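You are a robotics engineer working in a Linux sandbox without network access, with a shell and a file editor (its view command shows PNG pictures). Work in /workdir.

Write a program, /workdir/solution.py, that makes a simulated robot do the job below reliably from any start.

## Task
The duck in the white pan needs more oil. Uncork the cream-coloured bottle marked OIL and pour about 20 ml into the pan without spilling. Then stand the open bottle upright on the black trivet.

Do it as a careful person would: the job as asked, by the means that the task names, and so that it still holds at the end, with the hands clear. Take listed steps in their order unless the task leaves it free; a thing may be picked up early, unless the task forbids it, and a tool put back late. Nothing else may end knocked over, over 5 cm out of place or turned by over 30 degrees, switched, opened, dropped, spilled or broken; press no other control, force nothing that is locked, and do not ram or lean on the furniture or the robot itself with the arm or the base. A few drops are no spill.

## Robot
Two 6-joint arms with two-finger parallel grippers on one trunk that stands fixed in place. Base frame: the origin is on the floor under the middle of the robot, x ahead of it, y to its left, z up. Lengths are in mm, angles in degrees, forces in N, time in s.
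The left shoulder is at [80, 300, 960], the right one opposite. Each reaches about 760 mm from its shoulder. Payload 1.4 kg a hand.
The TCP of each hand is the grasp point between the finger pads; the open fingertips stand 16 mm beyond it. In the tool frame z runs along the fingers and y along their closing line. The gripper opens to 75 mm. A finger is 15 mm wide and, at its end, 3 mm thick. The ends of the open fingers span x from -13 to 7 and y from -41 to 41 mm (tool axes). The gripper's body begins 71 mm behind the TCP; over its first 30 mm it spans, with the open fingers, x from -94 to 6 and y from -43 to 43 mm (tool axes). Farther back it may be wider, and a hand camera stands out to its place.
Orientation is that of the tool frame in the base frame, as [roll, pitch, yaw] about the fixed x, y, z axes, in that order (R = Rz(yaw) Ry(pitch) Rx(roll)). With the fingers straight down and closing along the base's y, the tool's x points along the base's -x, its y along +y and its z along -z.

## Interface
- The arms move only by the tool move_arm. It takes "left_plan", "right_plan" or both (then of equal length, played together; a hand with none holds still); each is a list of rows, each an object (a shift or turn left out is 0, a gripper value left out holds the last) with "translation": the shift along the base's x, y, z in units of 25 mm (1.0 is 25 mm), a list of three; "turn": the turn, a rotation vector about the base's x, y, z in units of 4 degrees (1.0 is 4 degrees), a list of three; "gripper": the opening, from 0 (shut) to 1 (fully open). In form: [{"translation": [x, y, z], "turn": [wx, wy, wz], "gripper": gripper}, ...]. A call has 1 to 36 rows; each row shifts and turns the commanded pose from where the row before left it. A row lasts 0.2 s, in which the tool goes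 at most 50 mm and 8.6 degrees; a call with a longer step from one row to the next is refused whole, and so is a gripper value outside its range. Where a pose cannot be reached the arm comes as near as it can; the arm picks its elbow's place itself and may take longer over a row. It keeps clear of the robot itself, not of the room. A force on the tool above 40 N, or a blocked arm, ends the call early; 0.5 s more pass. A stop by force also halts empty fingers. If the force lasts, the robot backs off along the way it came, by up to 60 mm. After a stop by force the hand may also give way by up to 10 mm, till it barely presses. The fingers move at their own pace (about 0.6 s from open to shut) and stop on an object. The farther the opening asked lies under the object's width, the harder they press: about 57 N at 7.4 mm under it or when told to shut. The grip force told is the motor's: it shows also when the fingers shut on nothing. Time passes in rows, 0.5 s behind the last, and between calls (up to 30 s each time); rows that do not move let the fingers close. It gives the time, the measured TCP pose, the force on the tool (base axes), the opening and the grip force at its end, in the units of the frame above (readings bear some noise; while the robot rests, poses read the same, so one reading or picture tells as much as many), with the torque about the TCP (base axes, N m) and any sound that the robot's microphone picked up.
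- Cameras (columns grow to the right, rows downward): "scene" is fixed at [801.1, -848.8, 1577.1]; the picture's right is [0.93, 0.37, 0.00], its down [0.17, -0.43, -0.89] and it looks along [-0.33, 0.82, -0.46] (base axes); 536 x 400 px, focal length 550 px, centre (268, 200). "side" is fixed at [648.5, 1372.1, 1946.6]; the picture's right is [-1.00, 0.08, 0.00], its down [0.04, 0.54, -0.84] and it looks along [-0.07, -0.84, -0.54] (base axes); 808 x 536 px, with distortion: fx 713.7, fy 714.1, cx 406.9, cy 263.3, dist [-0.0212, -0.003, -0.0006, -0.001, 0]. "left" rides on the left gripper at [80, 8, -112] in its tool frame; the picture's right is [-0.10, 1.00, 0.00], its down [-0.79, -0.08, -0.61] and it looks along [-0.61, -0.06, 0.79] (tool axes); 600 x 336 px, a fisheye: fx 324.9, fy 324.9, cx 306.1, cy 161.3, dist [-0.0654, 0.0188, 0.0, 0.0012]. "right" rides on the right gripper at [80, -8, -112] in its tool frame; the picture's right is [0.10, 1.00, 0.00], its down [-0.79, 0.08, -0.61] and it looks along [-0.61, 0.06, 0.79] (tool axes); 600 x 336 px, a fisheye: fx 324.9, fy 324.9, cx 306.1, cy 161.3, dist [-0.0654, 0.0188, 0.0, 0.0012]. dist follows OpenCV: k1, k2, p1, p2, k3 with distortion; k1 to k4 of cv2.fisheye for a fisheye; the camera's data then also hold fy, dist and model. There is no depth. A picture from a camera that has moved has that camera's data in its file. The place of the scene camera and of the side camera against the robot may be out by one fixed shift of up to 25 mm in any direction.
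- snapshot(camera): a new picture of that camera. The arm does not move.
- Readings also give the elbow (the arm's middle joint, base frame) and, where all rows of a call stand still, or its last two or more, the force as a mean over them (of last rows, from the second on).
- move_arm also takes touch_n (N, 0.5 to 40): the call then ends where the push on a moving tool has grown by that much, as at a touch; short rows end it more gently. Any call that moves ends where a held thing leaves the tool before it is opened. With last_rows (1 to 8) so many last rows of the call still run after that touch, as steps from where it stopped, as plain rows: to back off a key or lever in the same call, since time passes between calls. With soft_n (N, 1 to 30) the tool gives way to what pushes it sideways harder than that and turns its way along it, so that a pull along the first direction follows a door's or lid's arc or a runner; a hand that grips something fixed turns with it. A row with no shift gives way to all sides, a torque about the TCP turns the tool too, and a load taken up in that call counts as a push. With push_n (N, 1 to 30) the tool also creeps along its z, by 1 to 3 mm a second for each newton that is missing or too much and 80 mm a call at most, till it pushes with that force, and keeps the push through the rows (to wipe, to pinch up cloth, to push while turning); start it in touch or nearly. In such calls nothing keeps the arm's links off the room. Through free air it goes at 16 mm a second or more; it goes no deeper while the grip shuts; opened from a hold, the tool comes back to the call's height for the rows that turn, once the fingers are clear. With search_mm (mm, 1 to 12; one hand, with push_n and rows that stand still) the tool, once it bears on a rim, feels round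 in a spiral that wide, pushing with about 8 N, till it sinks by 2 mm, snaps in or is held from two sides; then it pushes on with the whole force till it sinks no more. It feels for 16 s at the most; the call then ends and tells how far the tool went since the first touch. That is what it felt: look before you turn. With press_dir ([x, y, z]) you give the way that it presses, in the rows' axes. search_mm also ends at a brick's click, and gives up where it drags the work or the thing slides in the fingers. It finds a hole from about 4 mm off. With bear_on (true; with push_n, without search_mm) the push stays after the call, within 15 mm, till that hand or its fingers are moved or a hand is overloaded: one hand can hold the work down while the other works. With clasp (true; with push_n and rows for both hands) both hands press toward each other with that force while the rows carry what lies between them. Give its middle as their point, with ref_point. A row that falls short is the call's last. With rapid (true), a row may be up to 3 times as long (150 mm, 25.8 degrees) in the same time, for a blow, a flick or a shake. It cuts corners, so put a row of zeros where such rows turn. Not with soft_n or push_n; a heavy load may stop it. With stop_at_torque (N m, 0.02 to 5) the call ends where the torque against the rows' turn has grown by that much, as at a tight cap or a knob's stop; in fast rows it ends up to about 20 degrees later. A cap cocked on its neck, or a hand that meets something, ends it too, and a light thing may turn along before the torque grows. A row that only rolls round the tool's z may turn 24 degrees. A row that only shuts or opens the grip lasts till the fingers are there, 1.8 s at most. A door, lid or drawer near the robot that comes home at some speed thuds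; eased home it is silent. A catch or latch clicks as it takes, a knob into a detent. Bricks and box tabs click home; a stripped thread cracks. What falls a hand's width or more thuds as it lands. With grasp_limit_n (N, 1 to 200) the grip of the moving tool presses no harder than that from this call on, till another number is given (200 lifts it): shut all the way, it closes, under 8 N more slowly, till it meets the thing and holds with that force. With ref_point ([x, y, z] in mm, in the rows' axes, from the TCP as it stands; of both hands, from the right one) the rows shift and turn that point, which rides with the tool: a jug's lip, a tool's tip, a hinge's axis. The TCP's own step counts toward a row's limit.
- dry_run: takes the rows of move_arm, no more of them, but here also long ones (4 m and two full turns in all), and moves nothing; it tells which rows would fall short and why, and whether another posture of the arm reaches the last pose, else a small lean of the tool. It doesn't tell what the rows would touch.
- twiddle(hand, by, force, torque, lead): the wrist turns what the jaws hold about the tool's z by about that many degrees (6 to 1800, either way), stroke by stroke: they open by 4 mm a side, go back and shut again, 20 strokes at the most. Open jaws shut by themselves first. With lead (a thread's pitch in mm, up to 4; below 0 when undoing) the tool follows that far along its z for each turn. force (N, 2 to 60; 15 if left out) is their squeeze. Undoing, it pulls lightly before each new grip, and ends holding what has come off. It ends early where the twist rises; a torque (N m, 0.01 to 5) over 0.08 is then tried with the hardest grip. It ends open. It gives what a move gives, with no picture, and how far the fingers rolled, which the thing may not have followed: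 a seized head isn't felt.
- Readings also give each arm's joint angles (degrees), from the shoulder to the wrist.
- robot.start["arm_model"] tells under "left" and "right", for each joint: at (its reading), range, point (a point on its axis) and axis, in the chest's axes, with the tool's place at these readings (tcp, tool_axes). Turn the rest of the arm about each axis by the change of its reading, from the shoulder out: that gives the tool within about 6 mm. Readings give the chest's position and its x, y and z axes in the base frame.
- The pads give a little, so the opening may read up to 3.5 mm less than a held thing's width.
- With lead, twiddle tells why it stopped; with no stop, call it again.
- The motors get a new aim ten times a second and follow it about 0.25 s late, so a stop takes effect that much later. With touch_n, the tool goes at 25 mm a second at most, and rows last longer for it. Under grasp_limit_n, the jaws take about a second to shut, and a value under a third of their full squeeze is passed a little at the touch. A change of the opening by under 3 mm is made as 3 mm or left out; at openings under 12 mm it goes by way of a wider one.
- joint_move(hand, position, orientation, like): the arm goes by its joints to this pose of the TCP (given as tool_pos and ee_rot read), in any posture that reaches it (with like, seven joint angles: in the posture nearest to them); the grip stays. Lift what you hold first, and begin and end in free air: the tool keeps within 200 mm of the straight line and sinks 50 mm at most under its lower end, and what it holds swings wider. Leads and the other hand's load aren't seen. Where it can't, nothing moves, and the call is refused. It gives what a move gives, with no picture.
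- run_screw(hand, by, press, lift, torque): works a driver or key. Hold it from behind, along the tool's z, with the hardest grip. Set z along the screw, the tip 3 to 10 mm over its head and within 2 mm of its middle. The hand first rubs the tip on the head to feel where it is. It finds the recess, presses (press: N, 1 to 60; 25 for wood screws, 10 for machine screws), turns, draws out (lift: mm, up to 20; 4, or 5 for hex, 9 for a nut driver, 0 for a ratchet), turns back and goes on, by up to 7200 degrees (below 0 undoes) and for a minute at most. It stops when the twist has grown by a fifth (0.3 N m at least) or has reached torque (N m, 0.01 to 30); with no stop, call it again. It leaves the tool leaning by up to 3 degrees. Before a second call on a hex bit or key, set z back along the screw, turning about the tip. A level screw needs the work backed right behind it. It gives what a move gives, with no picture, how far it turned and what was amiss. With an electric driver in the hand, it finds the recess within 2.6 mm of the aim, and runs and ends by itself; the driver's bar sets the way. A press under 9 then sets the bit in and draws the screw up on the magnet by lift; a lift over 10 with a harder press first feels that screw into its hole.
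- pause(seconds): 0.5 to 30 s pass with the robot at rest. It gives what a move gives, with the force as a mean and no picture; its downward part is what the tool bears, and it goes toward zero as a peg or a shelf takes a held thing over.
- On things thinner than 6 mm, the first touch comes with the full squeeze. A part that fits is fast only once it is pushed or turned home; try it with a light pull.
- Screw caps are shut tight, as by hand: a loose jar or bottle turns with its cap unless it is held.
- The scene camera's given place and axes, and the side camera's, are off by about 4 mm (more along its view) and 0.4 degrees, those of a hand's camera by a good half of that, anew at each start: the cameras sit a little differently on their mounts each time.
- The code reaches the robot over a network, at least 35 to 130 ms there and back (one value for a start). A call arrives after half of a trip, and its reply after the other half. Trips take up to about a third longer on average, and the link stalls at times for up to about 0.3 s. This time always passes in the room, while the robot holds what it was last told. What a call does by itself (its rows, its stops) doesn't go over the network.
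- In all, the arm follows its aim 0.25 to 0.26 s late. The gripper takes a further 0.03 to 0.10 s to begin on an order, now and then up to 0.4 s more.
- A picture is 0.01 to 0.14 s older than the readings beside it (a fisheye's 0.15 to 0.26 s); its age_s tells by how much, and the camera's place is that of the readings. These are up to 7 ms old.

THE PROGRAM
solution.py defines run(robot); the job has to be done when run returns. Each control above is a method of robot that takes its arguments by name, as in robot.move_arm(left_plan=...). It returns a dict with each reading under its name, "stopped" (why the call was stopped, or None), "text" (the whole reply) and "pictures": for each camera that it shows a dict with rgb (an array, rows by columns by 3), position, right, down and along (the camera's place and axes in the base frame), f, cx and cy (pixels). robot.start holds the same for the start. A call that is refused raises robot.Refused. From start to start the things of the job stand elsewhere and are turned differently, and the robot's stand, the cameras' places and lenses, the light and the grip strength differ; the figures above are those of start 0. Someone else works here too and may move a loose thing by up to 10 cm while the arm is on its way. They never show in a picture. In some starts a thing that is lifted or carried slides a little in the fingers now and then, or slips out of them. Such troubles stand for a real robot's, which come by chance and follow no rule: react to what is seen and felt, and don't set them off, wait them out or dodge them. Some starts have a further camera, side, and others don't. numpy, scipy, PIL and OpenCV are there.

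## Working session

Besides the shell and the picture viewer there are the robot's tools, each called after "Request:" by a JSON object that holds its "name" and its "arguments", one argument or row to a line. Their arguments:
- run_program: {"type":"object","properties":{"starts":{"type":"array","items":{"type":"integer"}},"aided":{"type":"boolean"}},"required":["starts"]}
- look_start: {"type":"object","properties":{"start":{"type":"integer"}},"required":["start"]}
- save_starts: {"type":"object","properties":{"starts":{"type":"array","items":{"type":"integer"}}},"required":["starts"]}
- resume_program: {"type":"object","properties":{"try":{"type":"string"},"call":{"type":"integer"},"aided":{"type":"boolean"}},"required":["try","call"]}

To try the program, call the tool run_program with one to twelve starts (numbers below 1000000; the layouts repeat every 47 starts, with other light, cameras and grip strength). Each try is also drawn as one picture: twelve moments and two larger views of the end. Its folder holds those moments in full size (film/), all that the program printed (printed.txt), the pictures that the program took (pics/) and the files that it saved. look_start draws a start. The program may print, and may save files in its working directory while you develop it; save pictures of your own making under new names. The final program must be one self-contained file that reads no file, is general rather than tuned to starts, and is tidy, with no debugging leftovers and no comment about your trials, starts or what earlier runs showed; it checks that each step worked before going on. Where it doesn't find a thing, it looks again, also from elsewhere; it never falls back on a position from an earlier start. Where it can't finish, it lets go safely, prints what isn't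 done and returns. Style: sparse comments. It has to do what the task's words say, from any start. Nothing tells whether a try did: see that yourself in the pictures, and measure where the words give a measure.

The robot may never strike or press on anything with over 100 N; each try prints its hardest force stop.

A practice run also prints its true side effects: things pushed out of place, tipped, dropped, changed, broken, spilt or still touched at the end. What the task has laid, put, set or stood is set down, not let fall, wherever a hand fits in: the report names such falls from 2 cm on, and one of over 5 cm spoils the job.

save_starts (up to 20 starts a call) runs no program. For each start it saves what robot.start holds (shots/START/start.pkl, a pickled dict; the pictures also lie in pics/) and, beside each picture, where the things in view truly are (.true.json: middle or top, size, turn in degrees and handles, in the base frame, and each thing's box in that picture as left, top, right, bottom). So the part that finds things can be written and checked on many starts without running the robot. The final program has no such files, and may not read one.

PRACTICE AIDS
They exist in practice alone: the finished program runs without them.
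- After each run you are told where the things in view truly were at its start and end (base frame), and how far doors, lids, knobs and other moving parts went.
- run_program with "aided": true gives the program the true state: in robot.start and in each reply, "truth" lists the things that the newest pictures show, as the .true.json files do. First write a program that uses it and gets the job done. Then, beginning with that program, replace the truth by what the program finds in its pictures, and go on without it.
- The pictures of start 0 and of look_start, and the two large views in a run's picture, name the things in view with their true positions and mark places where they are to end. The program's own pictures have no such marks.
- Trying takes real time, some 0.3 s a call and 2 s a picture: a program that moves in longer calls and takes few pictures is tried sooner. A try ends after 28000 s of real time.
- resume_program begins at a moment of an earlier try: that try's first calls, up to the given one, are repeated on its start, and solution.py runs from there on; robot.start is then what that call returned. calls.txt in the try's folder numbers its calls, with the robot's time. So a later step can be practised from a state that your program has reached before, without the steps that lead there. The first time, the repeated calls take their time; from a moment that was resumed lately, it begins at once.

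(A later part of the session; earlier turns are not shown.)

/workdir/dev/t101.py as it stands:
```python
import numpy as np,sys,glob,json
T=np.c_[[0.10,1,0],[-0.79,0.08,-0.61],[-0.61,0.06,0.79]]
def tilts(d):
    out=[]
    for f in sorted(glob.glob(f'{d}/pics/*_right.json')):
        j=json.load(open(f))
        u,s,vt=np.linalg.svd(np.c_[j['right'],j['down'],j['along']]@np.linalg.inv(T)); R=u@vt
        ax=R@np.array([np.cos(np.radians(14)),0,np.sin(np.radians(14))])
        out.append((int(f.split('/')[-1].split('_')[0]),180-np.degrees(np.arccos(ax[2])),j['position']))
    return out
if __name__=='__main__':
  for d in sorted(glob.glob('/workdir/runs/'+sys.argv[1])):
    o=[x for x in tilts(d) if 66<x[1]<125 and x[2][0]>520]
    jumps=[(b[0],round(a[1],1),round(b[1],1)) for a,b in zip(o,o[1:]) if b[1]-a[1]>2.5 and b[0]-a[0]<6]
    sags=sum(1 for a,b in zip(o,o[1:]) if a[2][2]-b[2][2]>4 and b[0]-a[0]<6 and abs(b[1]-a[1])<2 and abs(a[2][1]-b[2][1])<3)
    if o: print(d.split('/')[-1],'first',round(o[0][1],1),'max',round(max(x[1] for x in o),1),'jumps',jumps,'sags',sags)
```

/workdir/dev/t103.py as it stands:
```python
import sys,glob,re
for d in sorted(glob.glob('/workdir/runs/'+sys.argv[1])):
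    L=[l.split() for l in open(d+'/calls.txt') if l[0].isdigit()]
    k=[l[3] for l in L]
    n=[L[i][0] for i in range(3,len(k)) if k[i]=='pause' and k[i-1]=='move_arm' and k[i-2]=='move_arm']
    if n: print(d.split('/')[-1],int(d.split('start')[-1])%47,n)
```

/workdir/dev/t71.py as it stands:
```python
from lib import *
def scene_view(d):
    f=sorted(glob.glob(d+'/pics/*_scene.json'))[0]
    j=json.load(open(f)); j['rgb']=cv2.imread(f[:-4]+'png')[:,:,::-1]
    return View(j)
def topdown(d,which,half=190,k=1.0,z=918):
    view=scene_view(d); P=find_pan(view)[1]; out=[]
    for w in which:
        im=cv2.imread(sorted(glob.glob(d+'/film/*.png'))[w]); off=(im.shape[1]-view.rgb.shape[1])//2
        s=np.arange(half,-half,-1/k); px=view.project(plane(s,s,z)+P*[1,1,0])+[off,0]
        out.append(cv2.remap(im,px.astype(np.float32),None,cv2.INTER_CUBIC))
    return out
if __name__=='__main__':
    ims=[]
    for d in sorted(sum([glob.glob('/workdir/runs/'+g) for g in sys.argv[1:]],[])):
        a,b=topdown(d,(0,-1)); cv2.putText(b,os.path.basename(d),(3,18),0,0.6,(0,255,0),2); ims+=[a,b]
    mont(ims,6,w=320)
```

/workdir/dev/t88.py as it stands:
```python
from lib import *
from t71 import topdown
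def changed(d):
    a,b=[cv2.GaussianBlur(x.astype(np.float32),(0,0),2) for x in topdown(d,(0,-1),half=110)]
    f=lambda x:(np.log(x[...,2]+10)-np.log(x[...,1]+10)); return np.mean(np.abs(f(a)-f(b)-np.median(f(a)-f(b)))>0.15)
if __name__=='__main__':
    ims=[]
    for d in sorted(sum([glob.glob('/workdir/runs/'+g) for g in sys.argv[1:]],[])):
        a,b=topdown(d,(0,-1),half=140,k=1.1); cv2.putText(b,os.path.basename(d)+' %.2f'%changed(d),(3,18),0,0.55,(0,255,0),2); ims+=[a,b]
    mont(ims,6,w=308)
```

Request:
{"name": "run_program", "arguments": {
  "starts": [1300,1301,1302,1303,1304,1305,1306,1307,1308,1309,1310,1311]
}}

```text
start 1300: the program ran to its end; ended at 208 s after 341 calls; force stops 0; side effects: none; picture: runs/129_start1300/film.png
truly, at the start (base frame, mm): oil bottle middle [501.0, -173.0, 976.0], turned 82.0 degrees; shallow casserole pan middle [820.0, -210.0, 934.0], turned -90.0 degrees; trivet top [472.0, -9.0, 918.0], turned 147.0 degrees; cork stopper middle [501.0, -173.0, 1055.0], turned 82.0 degrees; trivet middle [472.0, -9.0, 909.0], turned 147.0 degrees; middle zone key middle [674.0, -295.0, 905.0], slid to -0.0 (shut 0.0, open 2.0); right zone key middle [674.0, -350.0, 905.0], slid to -0.0 (shut 0.0, open 2.0); left zone key middle [674.0, -240.0, 905.0], slid to -0.0 (shut 0.0, open 2.0); plus key middle [674.0, -175.0, 905.0], slid to -0.0 (shut 0.0, open 2.0); top drawer unit drawer middle [690.0, 250.0, 777.0], slid to 0.0 (shut 0.0, open 635.0); minus key middle [674.0, -135.0, 905.0], slid to -0.0 (shut 0.0, open 2.0); duck piece middle [715.0, -236.0, 921.0], turned -90.0 degrees; hob power key middle [674.0, -90.0, 905.0], slid to -0.0 (shut 0.0, open 2.0); duck piece middle [730.0, -290.0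, 921.0], turned -90.0 degrees; top pan drawer unit pan drawer middle [689.0, -450.0, 776.0], slid to 0.0 (shut 0.0, open 635.0); duck piece middle [735.0, -207.0, 919.0], turned -90.0 degrees
truly, at the end (base frame, mm): oil bottle middle [465.0, -14.0, 994.0], turned 127.0 degrees; shallow casserole pan middle [820.0, -210.0, 934.0], turned -90.0 degrees; trivet top [472.0, -9.0, 918.0], turned 147.0 degrees; trivet middle [472.0, -9.0, 909.0], turned 147.0 degrees; cork stopper middle [476.0, 197.0, 913.0], turned -104.0 degrees; hob power key middle [674.0, -90.0, 905.0], slid to -0.0 (shut 0.0, open 2.0); minus key middle [674.0, -135.0, 905.0], slid to -0.0 (shut 0.0, open 2.0); plus key middle [674.0, -175.0, 905.0], slid to -0.0 (shut 0.0, open 2.0); duck piece middle [718.0, -146.0, 924.0], turned -90.0 degrees; left zone key middle [674.0, -240.0, 905.0], slid to -0.0 (shut 0.0, open 2.0); duck piece middle [741.0, -144.0, 920.0], turned -90.0 degrees; duck piece middle [748.0, -107.0, 924.0], turned -91.0 degrees; duck piece middle [715.0, -236.0, 921.0], turned -90.0 degrees; duck piece middle [735.0, -207.0, 919.0], turned -90.0 degrees; middle zone key middle [674.0, -295.0, 905.0], slid to -0.0 (shut 0.0, open 2.0); duck piece middle [756.0, -134.0, 920.0], turned -90.0 degrees
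truly, parts that move: middle zone key slides from 0 (shut) to 2 (open) mm: -0 at the start, -0 to -0 on the way, -0 at the end; right zone key slides from 0 (shut) to 2 (open) mm: -0 at the start, -0 to -0 on the way, -0 at the end; left zone key slides from 0 (shut) to 2 (open) mm: -0 at the start, -0 to -0 on the way, -0 at the end; plus key slides from 0 (shut) to 2 (open) mm: -0 at the start, -0 to -0 on the way, -0 at the end; top drawer unit drawer slides from 0 (shut) to 635 (open) mm: 0 at the start, 0 to 0 on the way, 0 at the end; minus key slides from 0 (shut) to 2 (open) mm: -0 at the start, -0 to -0 on the way, -0 at the end; hob power key slides from 0 (shut) to 2 (open) mm: -0 at the start, -0 to -0 on the way, -0 at the end; top pan drawer unit pan drawer slides from 0 (shut) to 635 (open) mm: 0 at the start, 0 to 0 on the way, 0 at the end

start 1301: the program ran to its end; ended at 195 s after 313 calls; force stops 0; side effects: none; picture: runs/129_start1301/film.png
truly, at the start (base frame, mm): oil bottle middle [437.0, -170.0, 976.0], turned -99.0 degrees; shallow casserole pan middle [770.0, -160.0, 934.0], turned -90.0 degrees; trivet top [459.0, 35.0, 918.0], turned 96.0 degrees; trivet middle [459.0, 35.0, 909.0], turned 96.0 degrees; cork stopper middle [437.0, -170.0, 1055.0], turned -99.0 degrees; top drawer unit drawer middle [640.0, 300.0, 777.0], slid to 0.0 (shut 0.0, open 635.0); steel mixing bowl middle [715.0, 350.0, 950.0], turned -90.0 degrees; right zone key middle [624.0, -300.0, 905.0], slid to -0.0 (shut 0.0, open 2.0); middle zone key middle [624.0, -245.0, 905.0], slid to -0.0 (shut 0.0, open 2.0)
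truly, at the end (base frame, mm): oil bottle middle [470.0, 40.0, 994.0], turned -47.0 degrees; shallow casserole pan middle [770.0, -160.0, 934.0], turned -90.0 degrees; trivet top [459.0, 35.0, 918.0], turned 97.0 degrees; trivet middle [459.0, 35.0, 909.0], turned 97.0 degrees; cork stopper middle [476.0, 245.0, 913.0], turned 84.0 degrees; hob power key middle [624.0, -40.0, 905.0], slid to -0.0 (shut 0.0, open 2.0); minus key middle [624.0, -85.0, 905.0], slid to -0.0 (shut 0.0, open 2.0); plus key middle [624.0, -125.0, 905.0], slid to -0.0 (shut 0.0, open 2.0); duck piece middle [668.0, -96.0, 924.0], turned -90.0 degrees; left zone key middle [624.0, -190.0, 905.0], slid to -0.0 (shut 0.0, open 2.0); duck piece middle [691.0, -94.0, 920.0], turned -90.0 degrees; duck piece middle [698.0, -57.0, 924.0], turned -90.0 degrees; duck piece middle [665.0, -186.0, 921.0], turned -90.0 degrees; duck piece middle [685.0, -157.0, 919.0], turned -90.0 degrees; duck piece middle [706.0, -84.0, 920.0], turned -90.0 degrees; middle zone key middle [624.0, -245.0, 905.0], slid to -0.0 (shut 0.0, open 2.0)
truly, parts that move: top drawer unit drawer slides from 0 (shut) to 635 (open) mm: 0 at the start, 0 to 0 on the way, 0 at the end; right zone key slides from 0 (shut) to 2 (open) mm: -0 at the start, -0 to -0 on the way, -0 at the end; middle zone key slides from 0 (shut) to 2 (open) mm: -0 at the start, -0 to -0 on the way, -0 at the end; left zone key slides from 0 (shut) to 2 (open) mm: -0 at the start, -0 to -0 on the way, -0 at the end; plus key slides from 0 (shut) to 2 (open) mm: -0 at the start, -0 to -0 on the way, -0 at the end; minus key slides from 0 (shut) to 2 (open) mm: -0 at the start, -0 to -0 on the way, -0 at the end; hob power key slides from 0 (shut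) to 2 (open) mm: -0 at the start, -0 to -0 on the way, -0 at the end

start 1302: the program ran to its end; ended at 169 s after 257 calls; force stops 0; side effects: none; picture: runs/129_start1302/film.png
truly, at the start (base frame, mm): oil bottle middle [429.0, -200.0, 976.0], turned 85.0 degrees; shallow casserole pan middle [820.0, -210.0, 934.0], turned -90.0 degrees; trivet top [490.0, -19.0, 918.0], turned 127.0 degrees; cork stopper middle [429.0, -200.0, 1055.0], turned 85.0 degrees; trivet middle [490.0, -19.0, 909.0], turned 127.0 degrees; middle zone key middle [674.0, -295.0, 905.0], slid to -0.0 (shut 0.0, open 2.0); right zone key middle [674.0, -350.0, 905.0], slid to -0.0 (shut 0.0, open 2.0); left zone key middle [674.0, -240.0, 905.0], slid to -0.0 (shut 0.0, open 2.0); plus key middle [674.0, -175.0, 905.0], slid to -0.0 (shut 0.0, open 2.0); top drawer unit drawer middle [690.0, 250.0, 777.0], slid to 0.0 (shut 0.0, open 635.0); minus key middle [674.0, -135.0, 905.0], slid to -0.0 (shut 0.0, open 2.0); duck piece middle [715.0, -236.0, 921.0], turned -90.0 degrees; top pan drawer unit pan drawer middle [689.0, -450.0, 776.0], slid to 0.0 (shut 0.0, open 635.0); duck piece middle [730.0, -290.0, 921.0], turned -90.0 degrees; hob power key middle [674.0, -90.0, 905.0], slid to -0.0 (shut 0.0, open 2.0); duck piece middle [735.0, -207.0, 919.0], turned -90.0 degrees
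truly, at the end (base frame, mm): oil bottle middle [482.0, -9.0, 994.0], turned 124.0 degrees; shallow casserole pan middle [820.0, -210.0, 934.0], turned -90.0 degrees; trivet top [490.0, -19.0, 918.0], turned 127.0 degrees; trivet middle [490.0, -19.0, 909.0], turned 127.0 degrees; cork stopper middle [497.0, 182.0, 913.0], turned -104.0 degrees; hob power key middle [674.0, -90.0, 905.0], slid to -0.0 (shut 0.0, open 2.0); minus key middle [674.0, -135.0, 905.0], slid to -0.0 (shut 0.0, open 2.0); plus key middle [674.0, -175.0, 905.0], slid to -0.0 (shut 0.0, open 2.0); duck piece middle [718.0, -146.0, 924.0], turned -90.0 degrees; left zone key middle [674.0, -240.0, 905.0], slid to -0.0 (shut 0.0, open 2.0); duck piece middle [748.0, -107.0, 924.0], turned -90.0 degrees; duck piece middle [741.0, -144.0, 920.0], turned -90.0 degrees; duck piece middle [715.0, -236.0, 921.0], turned -90.0 degrees; duck piece middle [735.0, -207.0, 919.0], turned -90.0 degrees; duck piece middle [756.0, -134.0, 920.0], turned -90.0 degrees; middle zone key middle [674.0, -295.0, 905.0], slid to -0.0 (shut 0.0, open 2.0)
truly, parts that move: middle zone key slides from 0 (shut) to 2 (open) mm: -0 at the start, -0 to -0 on the way, -0 at the end; right zone key slides from 0 (shut) to 2 (open) mm: -0 at the start, -0 to -0 on the way, -0 at the end; left zone key slides from 0 (shut) to 2 (open) mm: -0 at the start, -0 to -0 on the way, -0 at the end; plus key slides from 0 (shut) to 2 (open) mm: -0 at the start, -0 to -0 on the way, -0 at the end; top drawer unit drawer slides from 0 (shut) to 635 (open) mm: 0 at the start, 0 to 0 on the way, 0 at the end; minus key slides from 0 (shut) to 2 (open) mm: -0 at the start, -0 to -0 on the way, -0 at the end; top pan drawer unit pan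 drawer slides from 0 (shut) to 635 (open) mm: 0 at the start, 0 to 0 on the way, 0 at the end; hob power key slides from 0 (shut) to 2 (open) mm: -0 at the start, -0 to -0 on the way, -0 at the end

start 1303: the program ran to its end; ended at 209 s after 300 calls; force stops 0; side effects: none; picture: runs/129_start1303/film.png
truly, at the start (base frame, mm): oil bottle middle [393.0, -119.0, 976.0], turned 109.0 degrees; shallow casserole pan middle [770.0, -60.0, 934.0], turned -90.0 degrees; trivet top [419.0, 214.0, 918.0], turned -81.0 degrees; trivet middle [419.0, 214.0, 909.0], turned -81.0 degrees; cork stopper middle [393.0, -119.0, 1055.0], turned 109.0 degrees; hob power key middle [624.0, 60.0, 905.0], slid to -0.0 (shut 0.0, open 2.0); top drawer unit drawer middle [640.0, 400.0, 777.0], slid to 0.0 (shut 0.0, open 635.0); slotted turner middle [758.0, 267.0, 916.0], turned -2.0 degrees; steel mixing bowl middle [715.0, 450.0, 950.0], turned -90.0 degrees
truly, at the end (base frame, mm): oil bottle middle [411.0, 218.0, 994.0], turned 147.0 degrees; shallow casserole pan middle [770.0, -60.0, 934.0], turned -90.0 degrees; trivet top [419.0, 214.0, 918.0], turned -81.0 degrees; trivet middle [419.0, 214.0, 909.0], turned -81.0 degrees; cork stopper middle [417.0, 420.0, 913.0], turned -70.0 degrees; hob power key middle [624.0, 60.0, 905.0], slid to -0.0 (shut 0.0, open 2.0); minus key middle [624.0, 15.0, 905.0], slid to -0.0 (shut 0.0, open 2.0); plus key middle [624.0, -25.0, 905.0], slid to -0.0 (shut 0.0, open 2.0); duck piece middle [668.0, 4.0, 924.0], turned -90.0 degrees; duck piece middle [698.0, 43.0, 924.0], turned -91.0 degrees; duck piece middle [691.0, 6.0, 920.0], turned -90.0 degrees; left zone key middle [624.0, -90.0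, 905.0], slid to -0.0 (shut 0.0, open 2.0); duck piece middle [706.0, 16.0, 920.0], turned -90.0 degrees; duck piece middle [729.0, 52.0, 925.0], turned -90.0 degrees; duck piece middle [685.0, -57.0, 919.0], turned -90.0 degrees; slotted turner middle [758.0, 267.0, 916.0], turned -2.0 degrees
truly, parts that move: hob power key slides from 0 (shut) to 2 (open) mm: -0 at the start, -0 to -0 on the way, -0 at the end; top drawer unit drawer slides from 0 (shut) to 635 (open) mm: 0 at the start, 0 to 0 on the way, 0 at the end; right zone key slides from 0 (shut) to 2 (open) mm: -0 at the start, -0 to -0 on the way, -0 at the end; middle zone key slides from 0 (shut) to 2 (open) mm: -0 at the start, -0 to -0 on the way, -0 at the end; left zone key slides from 0 (shut) to 2 (open) mm: -0 at the start, -0 to -0 on the way, -0 at the end; plus key slides from 0 (shut) to 2 (open) mm: -0 at the start, -0 to -0 on the way, -0 at the end; minus key slides from 0 (shut) to 2 (open) mm: -0 at the start, -0 to -0 on the way, -0 at the end

start 1304: the program ran to its end; ended at 184 s after 258 calls; force stops 0; side effects: none; picture: runs/129_start1304/film.png
truly, at the start (base frame, mm): oil bottle middle [408.0, -40.0, 976.0], turned -123.0 degrees; shallow casserole pan middle [770.0, -60.0, 934.0], turned -90.0 degrees; trivet top [445.0, 139.0, 918.0], turned 101.0 degrees; trivet middle [445.0, 139.0, 909.0], turned 101.0 degrees; cork stopper middle [408.0, -40.0, 1055.0], turned -123.0 degrees; hob power key middle [624.0, 60.0, 905.0], slid to -0.0 (shut 0.0, open 2.0); top drawer unit drawer middle [640.0, 400.0, 777.0], slid to 0.0 (shut 0.0, open 635.0); slotted turner middle [758.0, 267.0, 916.0], turned -2.0 degrees; minus key middle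 [624.0, 15.0, 905.0], slid to -0.0 (shut 0.0, open 2.0); steel mixing bowl middle [715.0, 450.0, 950.0], turned -90.0 degrees
truly, at the end (base frame, mm): oil bottle middle [449.0, 142.0, 994.0], turned -132.0 degrees; shallow casserole pan middle [770.0, -60.0, 934.0], turned -90.0 degrees; trivet top [445.0, 139.0, 918.0], turned 101.0 degrees; trivet middle [445.0, 139.0, 909.0], turned 101.0 degrees; cork stopper middle [463.0, 350.0, 913.0], turned 5.0 degrees; hob power key middle [624.0, 60.0, 905.0], slid to -0.0 (shut 0.0, open 2.0); minus key middle [624.0, 15.0, 905.0], slid to -0.0 (shut 0.0, open 2.0); plus key middle [624.0, -25.0, 905.0], slid to -0.0 (shut 0.0, open 2.0); duck piece middle [668.0, 4.0, 924.0], turned -90.0 degrees; left zone key middle [624.0, -90.0, 905.0], slid to -0.0 (shut 0.0, open 2.0); duck piece middle [691.0, 6.0, 920.0], turned -90.0 degrees; duck piece middle [698.0, 43.0, 924.0], turned -90.0 degrees; duck piece middle [665.0, -86.0, 921.0], turned -90.0 degrees; duck piece middle [685.0, -57.0, 919.0], turned -90.0 degrees; duck piece middle [706.0, 16.0, 920.0], turned -90.0 degrees; middle zone key middle [624.0, -145.0, 905.0], slid to -0.0 (shut 0.0, open 2.0)
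truly, parts that move: hob power key slides from 0 (shut) to 2 (open) mm: -0 at the start, -0 to -0 on the way, -0 at the end; top drawer unit drawer slides from 0 (shut) to 635 (open) mm: 0 at the start, 0 to 0 on the way, 0 at the end; minus key slides from 0 (shut) to 2 (open) mm: -0 at the start, -0 to -0 on the way, -0 at the end; middle zone key slides from 0 (shut) to 2 (open) mm: -0 at the start, -0 to -0 on the way, -0 at the end; right zone key slides from 0 (shut) to 2 (open) mm: -0 at the start, -0 to -0 on the way, -0 at the end; left zone key slides from 0 (shut) to 2 (open) mm: -0 at the start, -0 to -0 on the way, -0 at the end; plus key slides from 0 (shut) to 2 (open) mm: -0 at the start, -0 to -0 on the way, -0 at the end

start 1305: the program ran to its end; ended at 180 s after 310 calls; force stops 0; side effects: none; picture: runs/129_start1305/film.png
truly, at the start (base frame, mm): oil bottle middle [426.0, -131.0, 976.0], turned 23.0 degrees; shallow casserole pan middle [770.0, -60.0, 934.0], turned -90.0 degrees; trivet top [450.0, 193.0, 918.0], turned 164.0 degrees; trivet middle [450.0, 193.0, 909.0], turned 164.0 degrees; cork stopper middle [426.0, -131.0, 1055.0], turned 23.0 degrees; hob power key middle [624.0, 60.0, 905.0], slid to -0.0 (shut 0.0, open 2.0); top drawer unit drawer middle [640.0, 400.0, 777.0], slid to 0.0 (shut 0.0, open 635.0); slotted turner middle [758.0, 267.0, 916.0], turned -2.0 degrees; steel mixing bowl middle [715.0, 450.0, 950.0], turned -90.0 degrees; minus key middle [624.0, 15.0, 905.0], slid to -0.0 (shut 0.0, open 2.0)
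truly, at the end (base frame, mm): oil bottle middle [463.0, 189.0, 994.0], turned 51.0 degrees; shallow casserole pan middle [770.0, -60.0, 934.0], turned -90.0 degrees; trivet top [450.0, 193.0, 918.0], turned 164.0 degrees; trivet middle [450.0, 193.0, 909.0], turned 164.0 degrees; cork stopper middle [463.0, 400.0, 913.0], turned -166.0 degrees; hob power key middle [624.0, 60.0, 905.0], slid to -0.0 (shut 0.0, open 2.0); minus key middle [624.0, 15.0, 905.0], slid to -0.0 (shut 0.0, open 2.0); plus key middle [624.0, -25.0, 905.0], slid to -0.0 (shut 0.0, open 2.0); duck piece middle [668.0, 4.0, 924.0], turned -90.0 degrees; duck piece middle [698.0, 43.0, 924.0], turned -90.0 degrees; duck piece middle [691.0, 6.0, 920.0], turned -90.0 degrees; left zone key middle [624.0, -90.0, 905.0], slid to -0.0 (shut 0.0, open 2.0); duck piece middle [706.0, 16.0, 920.0], turned -90.0 degrees; duck piece middle [685.0, -57.0, 919.0], turned -90.0 degrees; duck piece middle [665.0, -86.0, 921.0], turned -90.0 degrees; duck piece middle [729.0, 52.0, 925.0], turned -90.0 degrees
truly, parts that move: hob power key slides from 0 (shut) to 2 (open) mm: -0 at the start, -0 to -0 on the way, -0 at the end; top drawer unit drawer slides from 0 (shut) to 635 (open) mm: 0 at the start, 0 to 0 on the way, 0 at the end; minus key slides from 0 (shut) to 2 (open) mm: -0 at the start, -0 to -0 on the way, -0 at the end; right zone key slides from 0 (shut) to 2 (open) mm: -0 at the start, -0 to -0 on the way, -0 at the end; middle zone key slides from 0 (shut) to 2 (open) mm: -0 at the start, -0 to -0 on the way, -0 at the end; left zone key slides from 0 (shut) to 2 (open) mm: -0 at the start, -0 to -0 on the way, -0 at the end; plus key slides from 0 (shut) to 2 (open) mm: -0 at the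 start, -0 to -0 on the way, -0 at the end

start 1306: the program ran to its end; ended at 212 s after 330 calls; force stops 0; side effects: none; picture: runs/129_start1306/film.png
truly, at the start (base frame, mm): oil bottle middle [486.0, -66.0, 976.0], turned 179.0 degrees; shallow casserole pan middle [770.0, -60.0, 934.0], turned -90.0 degrees; trivet top [422.0, 216.0, 918.0], turned -169.0 degrees; trivet middle [422.0, 216.0, 909.0], turned -169.0 degrees; cork stopper middle [486.0, -66.0, 1055.0], turned 179.0 degrees; hob power key middle [624.0, 60.0, 905.0], slid to -0.0 (shut 0.0, open 2.0); top drawer unit drawer middle [640.0, 400.0, 777.0], slid to 0.0 (shut 0.0, open 635.0); slotted turner middle [758.0, 267.0, 916.0], turned -2.0 degrees; steel mixing bowl middle [715.0, 450.0, 950.0], turned -90.0 degrees; minus key middle [624.0, 15.0, 905.0], slid to -0.0 (shut 0.0, open 2.0)
truly, at the end (base frame, mm): oil bottle middle [418.0, 213.0, 994.0], turned -125.0 degrees; shallow casserole pan middle [770.0, -60.0, 934.0], turned -90.0 degrees; trivet top [422.0, 216.0, 918.0], turned -169.0 degrees; trivet middle [422.0, 216.0, 909.0], turned -169.0 degrees; cork stopper middle [429.0, 421.0, 913.0], turned 20.0 degrees; hob power key middle [624.0, 60.0, 905.0], slid to -0.0 (shut 0.0, open 2.0); minus key middle [624.0, 15.0, 905.0], slid to -0.0 (shut 0.0, open 2.0); plus key middle [624.0, -25.0, 905.0], slid to -0.0 (shut 0.0, open 2.0); duck piece middle [668.0, 4.0, 924.0], turned -90.0 degrees; duck piece middle [698.0, 43.0, 924.0], turned -90.0 degrees; duck piece middle [691.0, 6.0, 920.0], turned -90.0 degrees; left zone key middle [624.0, -90.0, 905.0], slid to -0.0 (shut 0.0, open 2.0); duck piece middle [706.0, 16.0, 920.0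], turned -90.0 degrees; duck piece middle [685.0, -57.0, 919.0], turned -90.0 degrees; duck piece middle [665.0, -86.0, 921.0], turned -90.0 degrees; duck piece middle [729.0, 52.0, 925.0], turned -90.0 degrees
truly, parts that move: hob power key slides from 0 (shut) to 2 (open) mm: -0 at the start, -0 to -0 on the way, -0 at the end; top drawer unit drawer slides from 0 (shut) to 635 (open) mm: 0 at the start, 0 to 0 on the way, 0 at the end; minus key slides from 0 (shut) to 2 (open) mm: -0 at the start, -0 to -0 on the way, -0 at the end; middle zone key slides from 0 (shut) to 2 (open) mm: -0 at the start, -0 to -0 on the way, -0 at the end; left zone key slides from 0 (shut) to 2 (open) mm: -0 at the start, -0 to -0 on the way, -0 at the end; right zone key slides from 0 (shut) to 2 (open) mm: -0 at the start, -0 to -0 on the way, -0 at the end; plus key slides from 0 (shut) to 2 (open) mm: -0 at the start, -0 to -0 on the way, -0 at the end

start 1307: the program ran to its end; ended at 183 s after 297 calls; force stops 0; side effects: none; picture: runs/129_start1307/film.png
truly, at the start (base frame, mm): oil bottle middle [573.0, -110.0, 976.0], turned 11.0 degrees; shallow casserole pan middle [770.0, -60.0, 934.0], turned -90.0 degrees; trivet top [478.0, 61.0, 918.0], turned -164.0 degrees; trivet middle [478.0, 61.0, 909.0], turned -164.0 degrees; hob power key middle [624.0, 60.0, 905.0], slid to -0.0 (shut 0.0, open 2.0); top drawer unit drawer middle [640.0, 400.0, 777.0], slid to 0.0 (shut 0.0, open 635.0); slotted turner middle [758.0, 267.0, 916.0], turned -2.0 degrees; steel mixing bowl middle [715.0, 450.0, 950.0], turned -90.0 degrees; minus key middle [624.0, 15.0, 905.0], slid to -0.0 (shut 0.0, open 2.0)
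truly, at the end (base frame, mm): oil bottle middle [498.0, 66.0, 994.0], turned 41.0 degrees; shallow casserole pan middle [770.0, -60.0, 934.0], turned -90.0 degrees; trivet top [478.0, 61.0, 918.0], turned -164.0 degrees; trivet middle [478.0, 61.0, 909.0], turned -164.0 degrees; cork stopper middle [511.0, 281.0, 913.0], turned 178.0 degrees; minus key middle [624.0, 15.0, 905.0], slid to -0.0 (shut 0.0, open 2.0); plus key middle [624.0, -25.0, 905.0], slid to -0.0 (shut 0.0, open 2.0); hob power key middle [624.0, 60.0, 905.0], slid to -0.0 (shut 0.0, open 2.0); left zone key middle [624.0, -90.0, 905.0], slid to -0.0 (shut 0.0, open 2.0); duck piece middle [668.0, 4.0, 924.0], turned -90.0 degrees; duck piece middle [665.0, -86.0, 921.0], turned -90.0 degrees; middle zone key middle [624.0, -145.0, 905.0], slid to -0.0 (shut 0.0, open 2.0); duck piece middle [685.0, -57.0, 919.0], turned -90.0 degrees; duck piece middle [691.0, 6.0, 920.0], turned -90.0 degrees; duck piece middle [698.0, 43.0, 924.0], turned -90.0 degrees; duck piece middle [706.0, 16.0, 920.0], turned -90.0 degrees
truly, parts that move: hob power key slides from 0 (shut) to 2 (open) mm: -0 at the start, -0 to -0 on the way, -0 at the end; top drawer unit drawer slides from 0 (shut) to 635 (open) mm: 0 at the start, 0 to 0 on the way, 0 at the end; minus key slides from 0 (shut) to 2 (open) mm: -0 at the start, -0 to -0 on the way, -0 at the end; middle zone key slides from 0 (shut) to 2 (open) mm: -0 at the start, -0 to -0 on the way, -0 at the end; right zone key slides from 0 (shut) to 2 (open) mm: -0 at the start, -0 to -0 on the way, -0 at the end; left zone key slides from 0 (shut) to 2 (open) mm: -0 at the start, -0 to -0 on the way, -0 at the end; plus key slides from 0 (shut) to 2 (open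) mm: -0 at the start, -0 to -0 on the way, -0 at the end

start 1308: the program ran to its end; ended at 168 s after 216 calls; force stops 0; side effects: none; picture: runs/129_start1308/film.png
truly, at the start (base frame, mm): oil bottle middle [507.0, -112.0, 976.0], turned 134.0 degrees; shallow casserole pan middle [770.0, -60.0, 934.0], turned -90.0 degrees; trivet top [469.0, 82.0, 918.0], turned 85.0 degrees; trivet middle [469.0, 82.0, 909.0], turned 85.0 degrees; hob power key middle [624.0, 60.0, 905.0], slid to -0.0 (shut 0.0, open 2.0); top drawer unit drawer middle [640.0, 400.0, 777.0], slid to 0.0 (shut 0.0, open 635.0); cork stopper middle [507.0, -112.0, 1055.0], turned 134.0 degrees; slotted turner middle [758.0, 267.0, 916.0], turned -2.0 degrees; steel mixing bowl middle [715.0, 450.0, 950.0], turned -90.0 degrees; minus key middle [624.0, 15.0, 905.0], slid to -0.0 (shut 0.0, open 2.0)
truly, at the end (base frame, mm): oil bottle middle [484.0, 68.0, 994.0], turned 130.0 degrees; shallow casserole pan middle [770.0, -60.0, 934.0], turned -90.0 degrees; trivet top [469.0, 82.0, 918.0], turned 85.0 degrees; trivet middle [469.0, 82.0, 909.0], turned 85.0 degrees; cork stopper middle [487.0, 283.0, 913.0], turned -92.0 degrees; minus key middle [624.0, 15.0, 905.0], slid to -0.0 (shut 0.0, open 2.0); plus key middle [624.0, -25.0, 905.0], slid to -0.0 (shut 0.0, open 2.0); hob power key middle [624.0, 60.0, 905.0], slid to -0.0 (shut 0.0, open 2.0); left zone key middle [624.0, -90.0, 905.0], slid to -0.0 (shut 0.0, open 2.0); duck piece middle [668.0, 4.0, 924.0], turned -90.0 degrees; duck piece middle [665.0, -86.0, 921.0], turned -90.0 degrees; middle zone key middle [624.0, -145.0, 905.0], slid to -0.0 (shut 0.0, open 2.0); duck piece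 middle [685.0, -57.0, 919.0], turned -90.0 degrees; duck piece middle [691.0, 6.0, 920.0], turned -90.0 degrees; duck piece middle [698.0, 43.0, 924.0], turned -90.0 degrees; duck piece middle [706.0, 16.0, 920.0], turned -90.0 degrees
truly, parts that move: hob power key slides from 0 (shut) to 2 (open) mm: -0 at the start, -0 to -0 on the way, -0 at the end; top drawer unit drawer slides from 0 (shut) to 635 (open) mm: 0 at the start, 0 to 0 on the way, 0 at the end; minus key slides from 0 (shut) to 2 (open) mm: -0 at the start, -0 to -0 on the way, -0 at the end; right zone key slides from 0 (shut) to 2 (open) mm: -0 at the start, -0 to -0 on the way, -0 at the end; middle zone key slides from 0 (shut) to 2 (open) mm: -0 at the start, -0 to -0 on the way, -0 at the end; left zone key slides from 0 (shut) to 2 (open) mm: -0 at the start, -0 to -0 on the way, -0 at the end; plus key slides from 0 (shut) to 2 (open) mm: -0 at the start, -0 to -0 on the way, -0 at the end

start 1309: the program ran to its end; ended at 163 s after 221 calls; force stops 0; side effects: none; picture: runs/129_start1309/film.png
truly, at the start (base frame, mm): oil bottle middle [426.0, -53.0, 976.0], turned -26.0 degrees; shallow casserole pan middle [770.0, -10.0, 934.0], turned -90.0 degrees; trivet top [404.0, 234.0, 918.0], turned -9.0 degrees; trivet middle [404.0, 234.0, 909.0], turned -9.0 degrees; cork stopper middle [426.0, -53.0, 1055.0], turned -26.0 degrees; hob power key middle [624.0, 110.0, 905.0], slid to -0.0 (shut 0.0, open 2.0); minus key middle [624.0, 65.0, 905.0], slid to -0.0 (shut 0.0, open 2.0); slotted turner middle [758.0, 317.0, 916.0], turned -2.0 degrees; plus key middle [624.0, 25.0, 905.0], slid to -0.0 (shut 0.0, open 2.0); top drawer unit drawer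 middle [640.0, 450.0, 777.0], slid to 0.0 (shut 0.0, open 635.0)
truly, at the end (base frame, mm): oil bottle middle [408.0, 239.0, 994.0], turned -31.0 degrees; shallow casserole pan middle [770.0, -10.0, 934.0], turned -90.0 degrees; trivet top [404.0, 234.0, 918.0], turned -9.0 degrees; trivet middle [404.0, 234.0, 909.0], turned -9.0 degrees; cork stopper middle [430.0, 448.0, 911.0], turned 116.0 degrees; hob power key middle [624.0, 110.0, 905.0], slid to -0.0 (shut 0.0, open 2.0); minus key middle [624.0, 65.0, 905.0], slid to -0.0 (shut 0.0, open 2.0); plus key middle [624.0, 25.0, 905.0], slid to -0.0 (shut 0.0, open 2.0); duck piece middle [668.0, 54.0, 924.0], turned -90.0 degrees; duck piece middle [698.0, 93.0, 924.0], turned -91.0 degrees; duck piece middle [691.0, 56.0, 920.0], turned -90.0 degrees; duck piece middle [706.0, 66.0, 920.0], turned -90.0 degrees; duck piece middle [685.0, -7.0, 919.0], turned -90.0 degrees; duck piece middle [665.0, -36.0, 921.0], turned -90.0 degrees; duck piece middle [729.0, 102.0, 925.0], turned -90.0 degrees; slotted turner middle [758.0, 317.0, 916.0], turned -2.0 degrees
truly, parts that move: hob power key slides from 0 (shut) to 2 (open) mm: -0 at the start, -0 to -0 on the way, -0 at the end; minus key slides from 0 (shut) to 2 (open) mm: -0 at the start, -0 to -0 on the way, -0 at the end; plus key slides from 0 (shut) to 2 (open) mm: -0 at the start, -0 to -0 on the way, -0 at the end; top drawer unit drawer slides from 0 (shut) to 635 (open) mm: 0 at the start, 0 to 0 on the way, 0 at the end; right zone key slides from 0 (shut) to 2 (open) mm: -0 at the start, -0 to -0 on the way, -0 at the end; middle zone key slides from 0 (shut) to 2 (open) mm: -0 at the start, -0 to -0 on the way, -0 at the end; left zone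 key slides from 0 (shut) to 2 (open) mm: -0 at the start, -0 to -0 on the way, -0 at the end

start 1310: the program ran to its end; ended at 172 s after 233 calls; force stops 0; side effects: none; picture: runs/129_start1310/film.png
truly, at the start (base frame, mm): oil bottle middle [495.0, -110.0, 976.0], turned 134.0 degrees; shallow casserole pan middle [770.0, -160.0, 934.0], turned -90.0 degrees; trivet top [432.0, 129.0, 918.0], turned -164.0 degrees; trivet middle [432.0, 129.0, 909.0], turned -164.0 degrees; steel mixing bowl middle [715.0, 350.0, 950.0], turned -90.0 degrees; top drawer unit drawer middle [640.0, 300.0, 777.0], slid to 0.0 (shut 0.0, open 635.0); cork stopper middle [495.0, -110.0, 1055.0], turned 134.0 degrees; right zone key middle [624.0, -300.0, 905.0], slid to -0.0 (shut 0.0, open 2.0)
truly, at the end (base frame, mm): oil bottle middle [444.0, 134.0, 994.0], turned 139.0 degrees; shallow casserole pan middle [770.0, -160.0, 934.0], turned -90.0 degrees; trivet top [432.0, 129.0, 918.0], turned -164.0 degrees; trivet middle [432.0, 129.0, 909.0], turned -164.0 degrees; cork stopper middle [457.0, 341.0, 913.0], turned -83.0 degrees; hob power key middle [624.0, -40.0, 905.0], slid to -0.0 (shut 0.0, open 2.0); minus key middle [624.0, -85.0, 905.0], slid to -0.0 (shut 0.0, open 2.0); plus key middle [624.0, -125.0, 905.0], slid to -0.0 (shut 0.0, open 2.0); duck piece middle [668.0, -96.0, 924.0], turned -90.0 degrees; duck piece middle [698.0, -57.0, 924.0], turned -90.0 degrees; duck piece middle [691.0, -94.0, 920.0], turned -90.0 degrees; duck piece middle [706.0, -84.0, 920.0], turned -90.0 degrees; left zone key middle [624.0, -190.0, 905.0], slid to -0.0 (shut 0.0, open 2.0); slotted turner middle [758.0, 167.0, 916.0],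 turned -2.0 degrees; duck piece middle [729.0, -48.0, 925.0], turned -90.0 degrees; duck piece middle [685.0, -157.0, 919.0], turned -90.0 degrees
truly, parts that move: top drawer unit drawer slides from 0 (shut) to 635 (open) mm: 0 at the start, 0 to 0 on the way, 0 at the end; right zone key slides from 0 (shut) to 2 (open) mm: -0 at the start, -0 to -0 on the way, -0 at the end; left zone key slides from 0 (shut) to 2 (open) mm: -0 at the start, -0 to -0 on the way, -0 at the end; plus key slides from 0 (shut) to 2 (open) mm: -0 at the start, -0 to -0 on the way, -0 at the end; middle zone key slides from 0 (shut) to 2 (open) mm: -0 at the start, -0 to -0 on the way, -0 at the end; minus key slides from 0 (shut) to 2 (open) mm: -0 at the start, -0 to -0 on the way, -0 at the end; hob power key slides from 0 (shut) to 2 (open) mm: -0 at the start, -0 to -0 on the way, -0 at the end

start 1311: the program ran to its end; ended at 179 s after 261 calls; force stops 0; side effects: none; picture: runs/129_start1311/film.png
truly, at the start (base frame, mm): oil bottle middle [477.0, -104.0, 976.0], turned -32.0 degrees; shallow casserole pan middle [770.0, -60.0, 934.0], turned -90.0 degrees; trivet top [440.0, 187.0, 918.0], turned 89.0 degrees; trivet middle [440.0, 187.0, 909.0], turned 89.0 degrees; hob power key middle [624.0, 60.0, 905.0], slid to -0.0 (shut 0.0, open 2.0); cork stopper middle [477.0, -104.0, 1055.0], turned -32.0 degrees; top drawer unit drawer middle [640.0, 400.0, 777.0], slid to 0.0 (shut 0.0, open 635.0); slotted turner middle [758.0, 267.0, 916.0], turned -2.0 degrees; steel mixing bowl middle [715.0, 450.0, 950.0], turned -90.0 degrees
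truly, at the end (base frame, mm): oil bottle middle [430.0, 198.0, 994.0], turned -39.0 degrees; shallow casserole pan middle [770.0, -60.0, 934.0], turned -90.0 degrees; trivet top [440.0, 187.0, 918.0], turned 89.0 degrees; trivet middle [440.0, 187.0, 909.0], turned 89.0 degrees; cork stopper middle [453.0, 394.0, 913.0], turned 99.0 degrees; hob power key middle [624.0, 60.0, 905.0], slid to -0.0 (shut 0.0, open 2.0); minus key middle [624.0, 15.0, 905.0], slid to -0.0 (shut 0.0, open 2.0); plus key middle [624.0, -25.0, 905.0], slid to -0.0 (shut 0.0, open 2.0); duck piece middle [668.0, 4.0, 924.0], turned -90.0 degrees; duck piece middle [698.0, 43.0, 924.0], turned -91.0 degrees; duck piece middle [691.0, 6.0, 920.0], turned -90.0 degrees; left zone key middle [624.0, -90.0, 905.0], slid to -0.0 (shut 0.0, open 2.0); duck piece middle [706.0, 16.0, 920.0], turned -90.0 degrees; duck piece middle [685.0, -57.0, 919.0], turned -90.0 degrees; duck piece middle [665.0, -86.0, 921.0], turned -90.0 degrees; duck piece middle [729.0, 52.0, 925.0], turned -90.0 degrees
truly, parts that move: hob power key slides from 0 (shut) to 2 (open) mm: -0 at the start, -0 to -0 on the way, -0 at the end; top drawer unit drawer slides from 0 (shut) to 635 (open) mm: 0 at the start, 0 to 0 on the way, 0 at the end; right zone key slides from 0 (shut) to 2 (open) mm: -0 at the start, -0 to -0 on the way, -0 at the end; middle zone key slides from 0 (shut) to 2 (open) mm: -0 at the start, -0 to -0 on the way, -0 at the end; left zone key slides from 0 (shut) to 2 (open) mm: -0 at the start, -0 to -0 on the way, -0 at the end; plus key slides from 0 (shut) to 2 (open) mm: -0 at the start, -0 to -0 on the way, -0 at the end; minus key slides from 0 (shut) to 2 (open) mm: -0 at the start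, -0 to -0 on the way, -0 at the end
```

```bash
cd /workdir; for d in runs/129*; do echo "$d: $(cat $d/printed.txt | tr '\n' ' ') joint_moves=$(grep -c joint_move $d/calls.txt)"; done; python dev/t101.py '129*' | cut -c1-220; python dev/t103.py '129_*' | cut -c1-220; cd dev; python t88.py '129*' | tail -14; cp v.png v_t88.png; python t76.py '129*' | tail -14; cp v.png v_t76.png
```

```text
runs/129_start1300:  joint_moves=0
runs/129_start1301:  joint_moves=28
runs/129_start1302:  joint_moves=0
runs/129_start1303:  joint_moves=0
runs/129_start1304:  joint_moves=0
runs/129_start1305:  joint_moves=0
runs/129_start1306:  joint_moves=0
runs/129_start1307:  joint_moves=0
runs/129_start1308:  joint_moves=0
runs/129_start1309:  joint_moves=0
runs/129_start1310:  joint_moves=0
runs/129_start1311:  joint_moves=0
129_start1300 first 69.0 max 93.7 jumps [(94, np.float64(69.0), np.float64(72.1)), (339, np.float64(89.5), np.float64(93.7))] sags 0
129_start1301 first 70.1 max 94.7 jumps [(105, np.float64(70.1), np.float64(73.8)), (263, np.float64(82.5), np.float64(87.2)), (313, np.float64(90.6), np.float64(94.7))] sags 1
129_start1302 first 70.8 max 89.4 jumps [(94, np.float64(70.8), np.float64(74.0)), (251, np.float64(84.7), np.float64(89.4))] sags 0
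129_start1303 first 69.7 max 90.2 jumps [(122, np.float64(69.7), np.float64(73.3)), (297, np.float64(85.1), np.float64(90.2))] sags 0
129_start1304 first 74.3 max 92.0 jumps [(103, np.float64(74.3), np.float64(78.0)), (255, np.float64(88.4), np.float64(92.0))] sags 1
129_start1305 first 69.2 max 92.3 jumps [(88, np.float64(69.2), np.float64(72.8)), (308, np.float64(88.2), np.float64(92.3))] sags 0
129_start1306 first 68.8 max 89.3 jumps [(331, np.float64(85.3), np.float64(89.3))] sags 0
129_start1307 first 68.5 max 89.8 jumps [(100, np.float64(68.5), np.float64(71.7)), (295, np.float64(85.3), np.float64(89.8))] sags 0
129_start1308 first 70.0 max 85.4 jumps [(98, np.float64(70.0), np.float64(73.2)), (212, np.float64(80.7), np.float64(85.4))] sags 0
129_start1309 first 73.4 max 89.8 jumps [(90, np.float64(73.4), np.float64(76.8)), (216, np.float64(85.1), np.float64(89.8))] sags 0
129_start1310 first 70.5 max 87.5 jumps [(98, np.float64(70.5), np.float64(73.9)), (230, np.float64(82.7), np.float64(87.5))] sags 0
129_start1311 first 72.3 max 91.8 jumps [(93, np.float64(72.3), np.float64(75.7)), (257, np.float64(86.8), np.float64(91.8))] sags 0
pours 12 blobs 15
```

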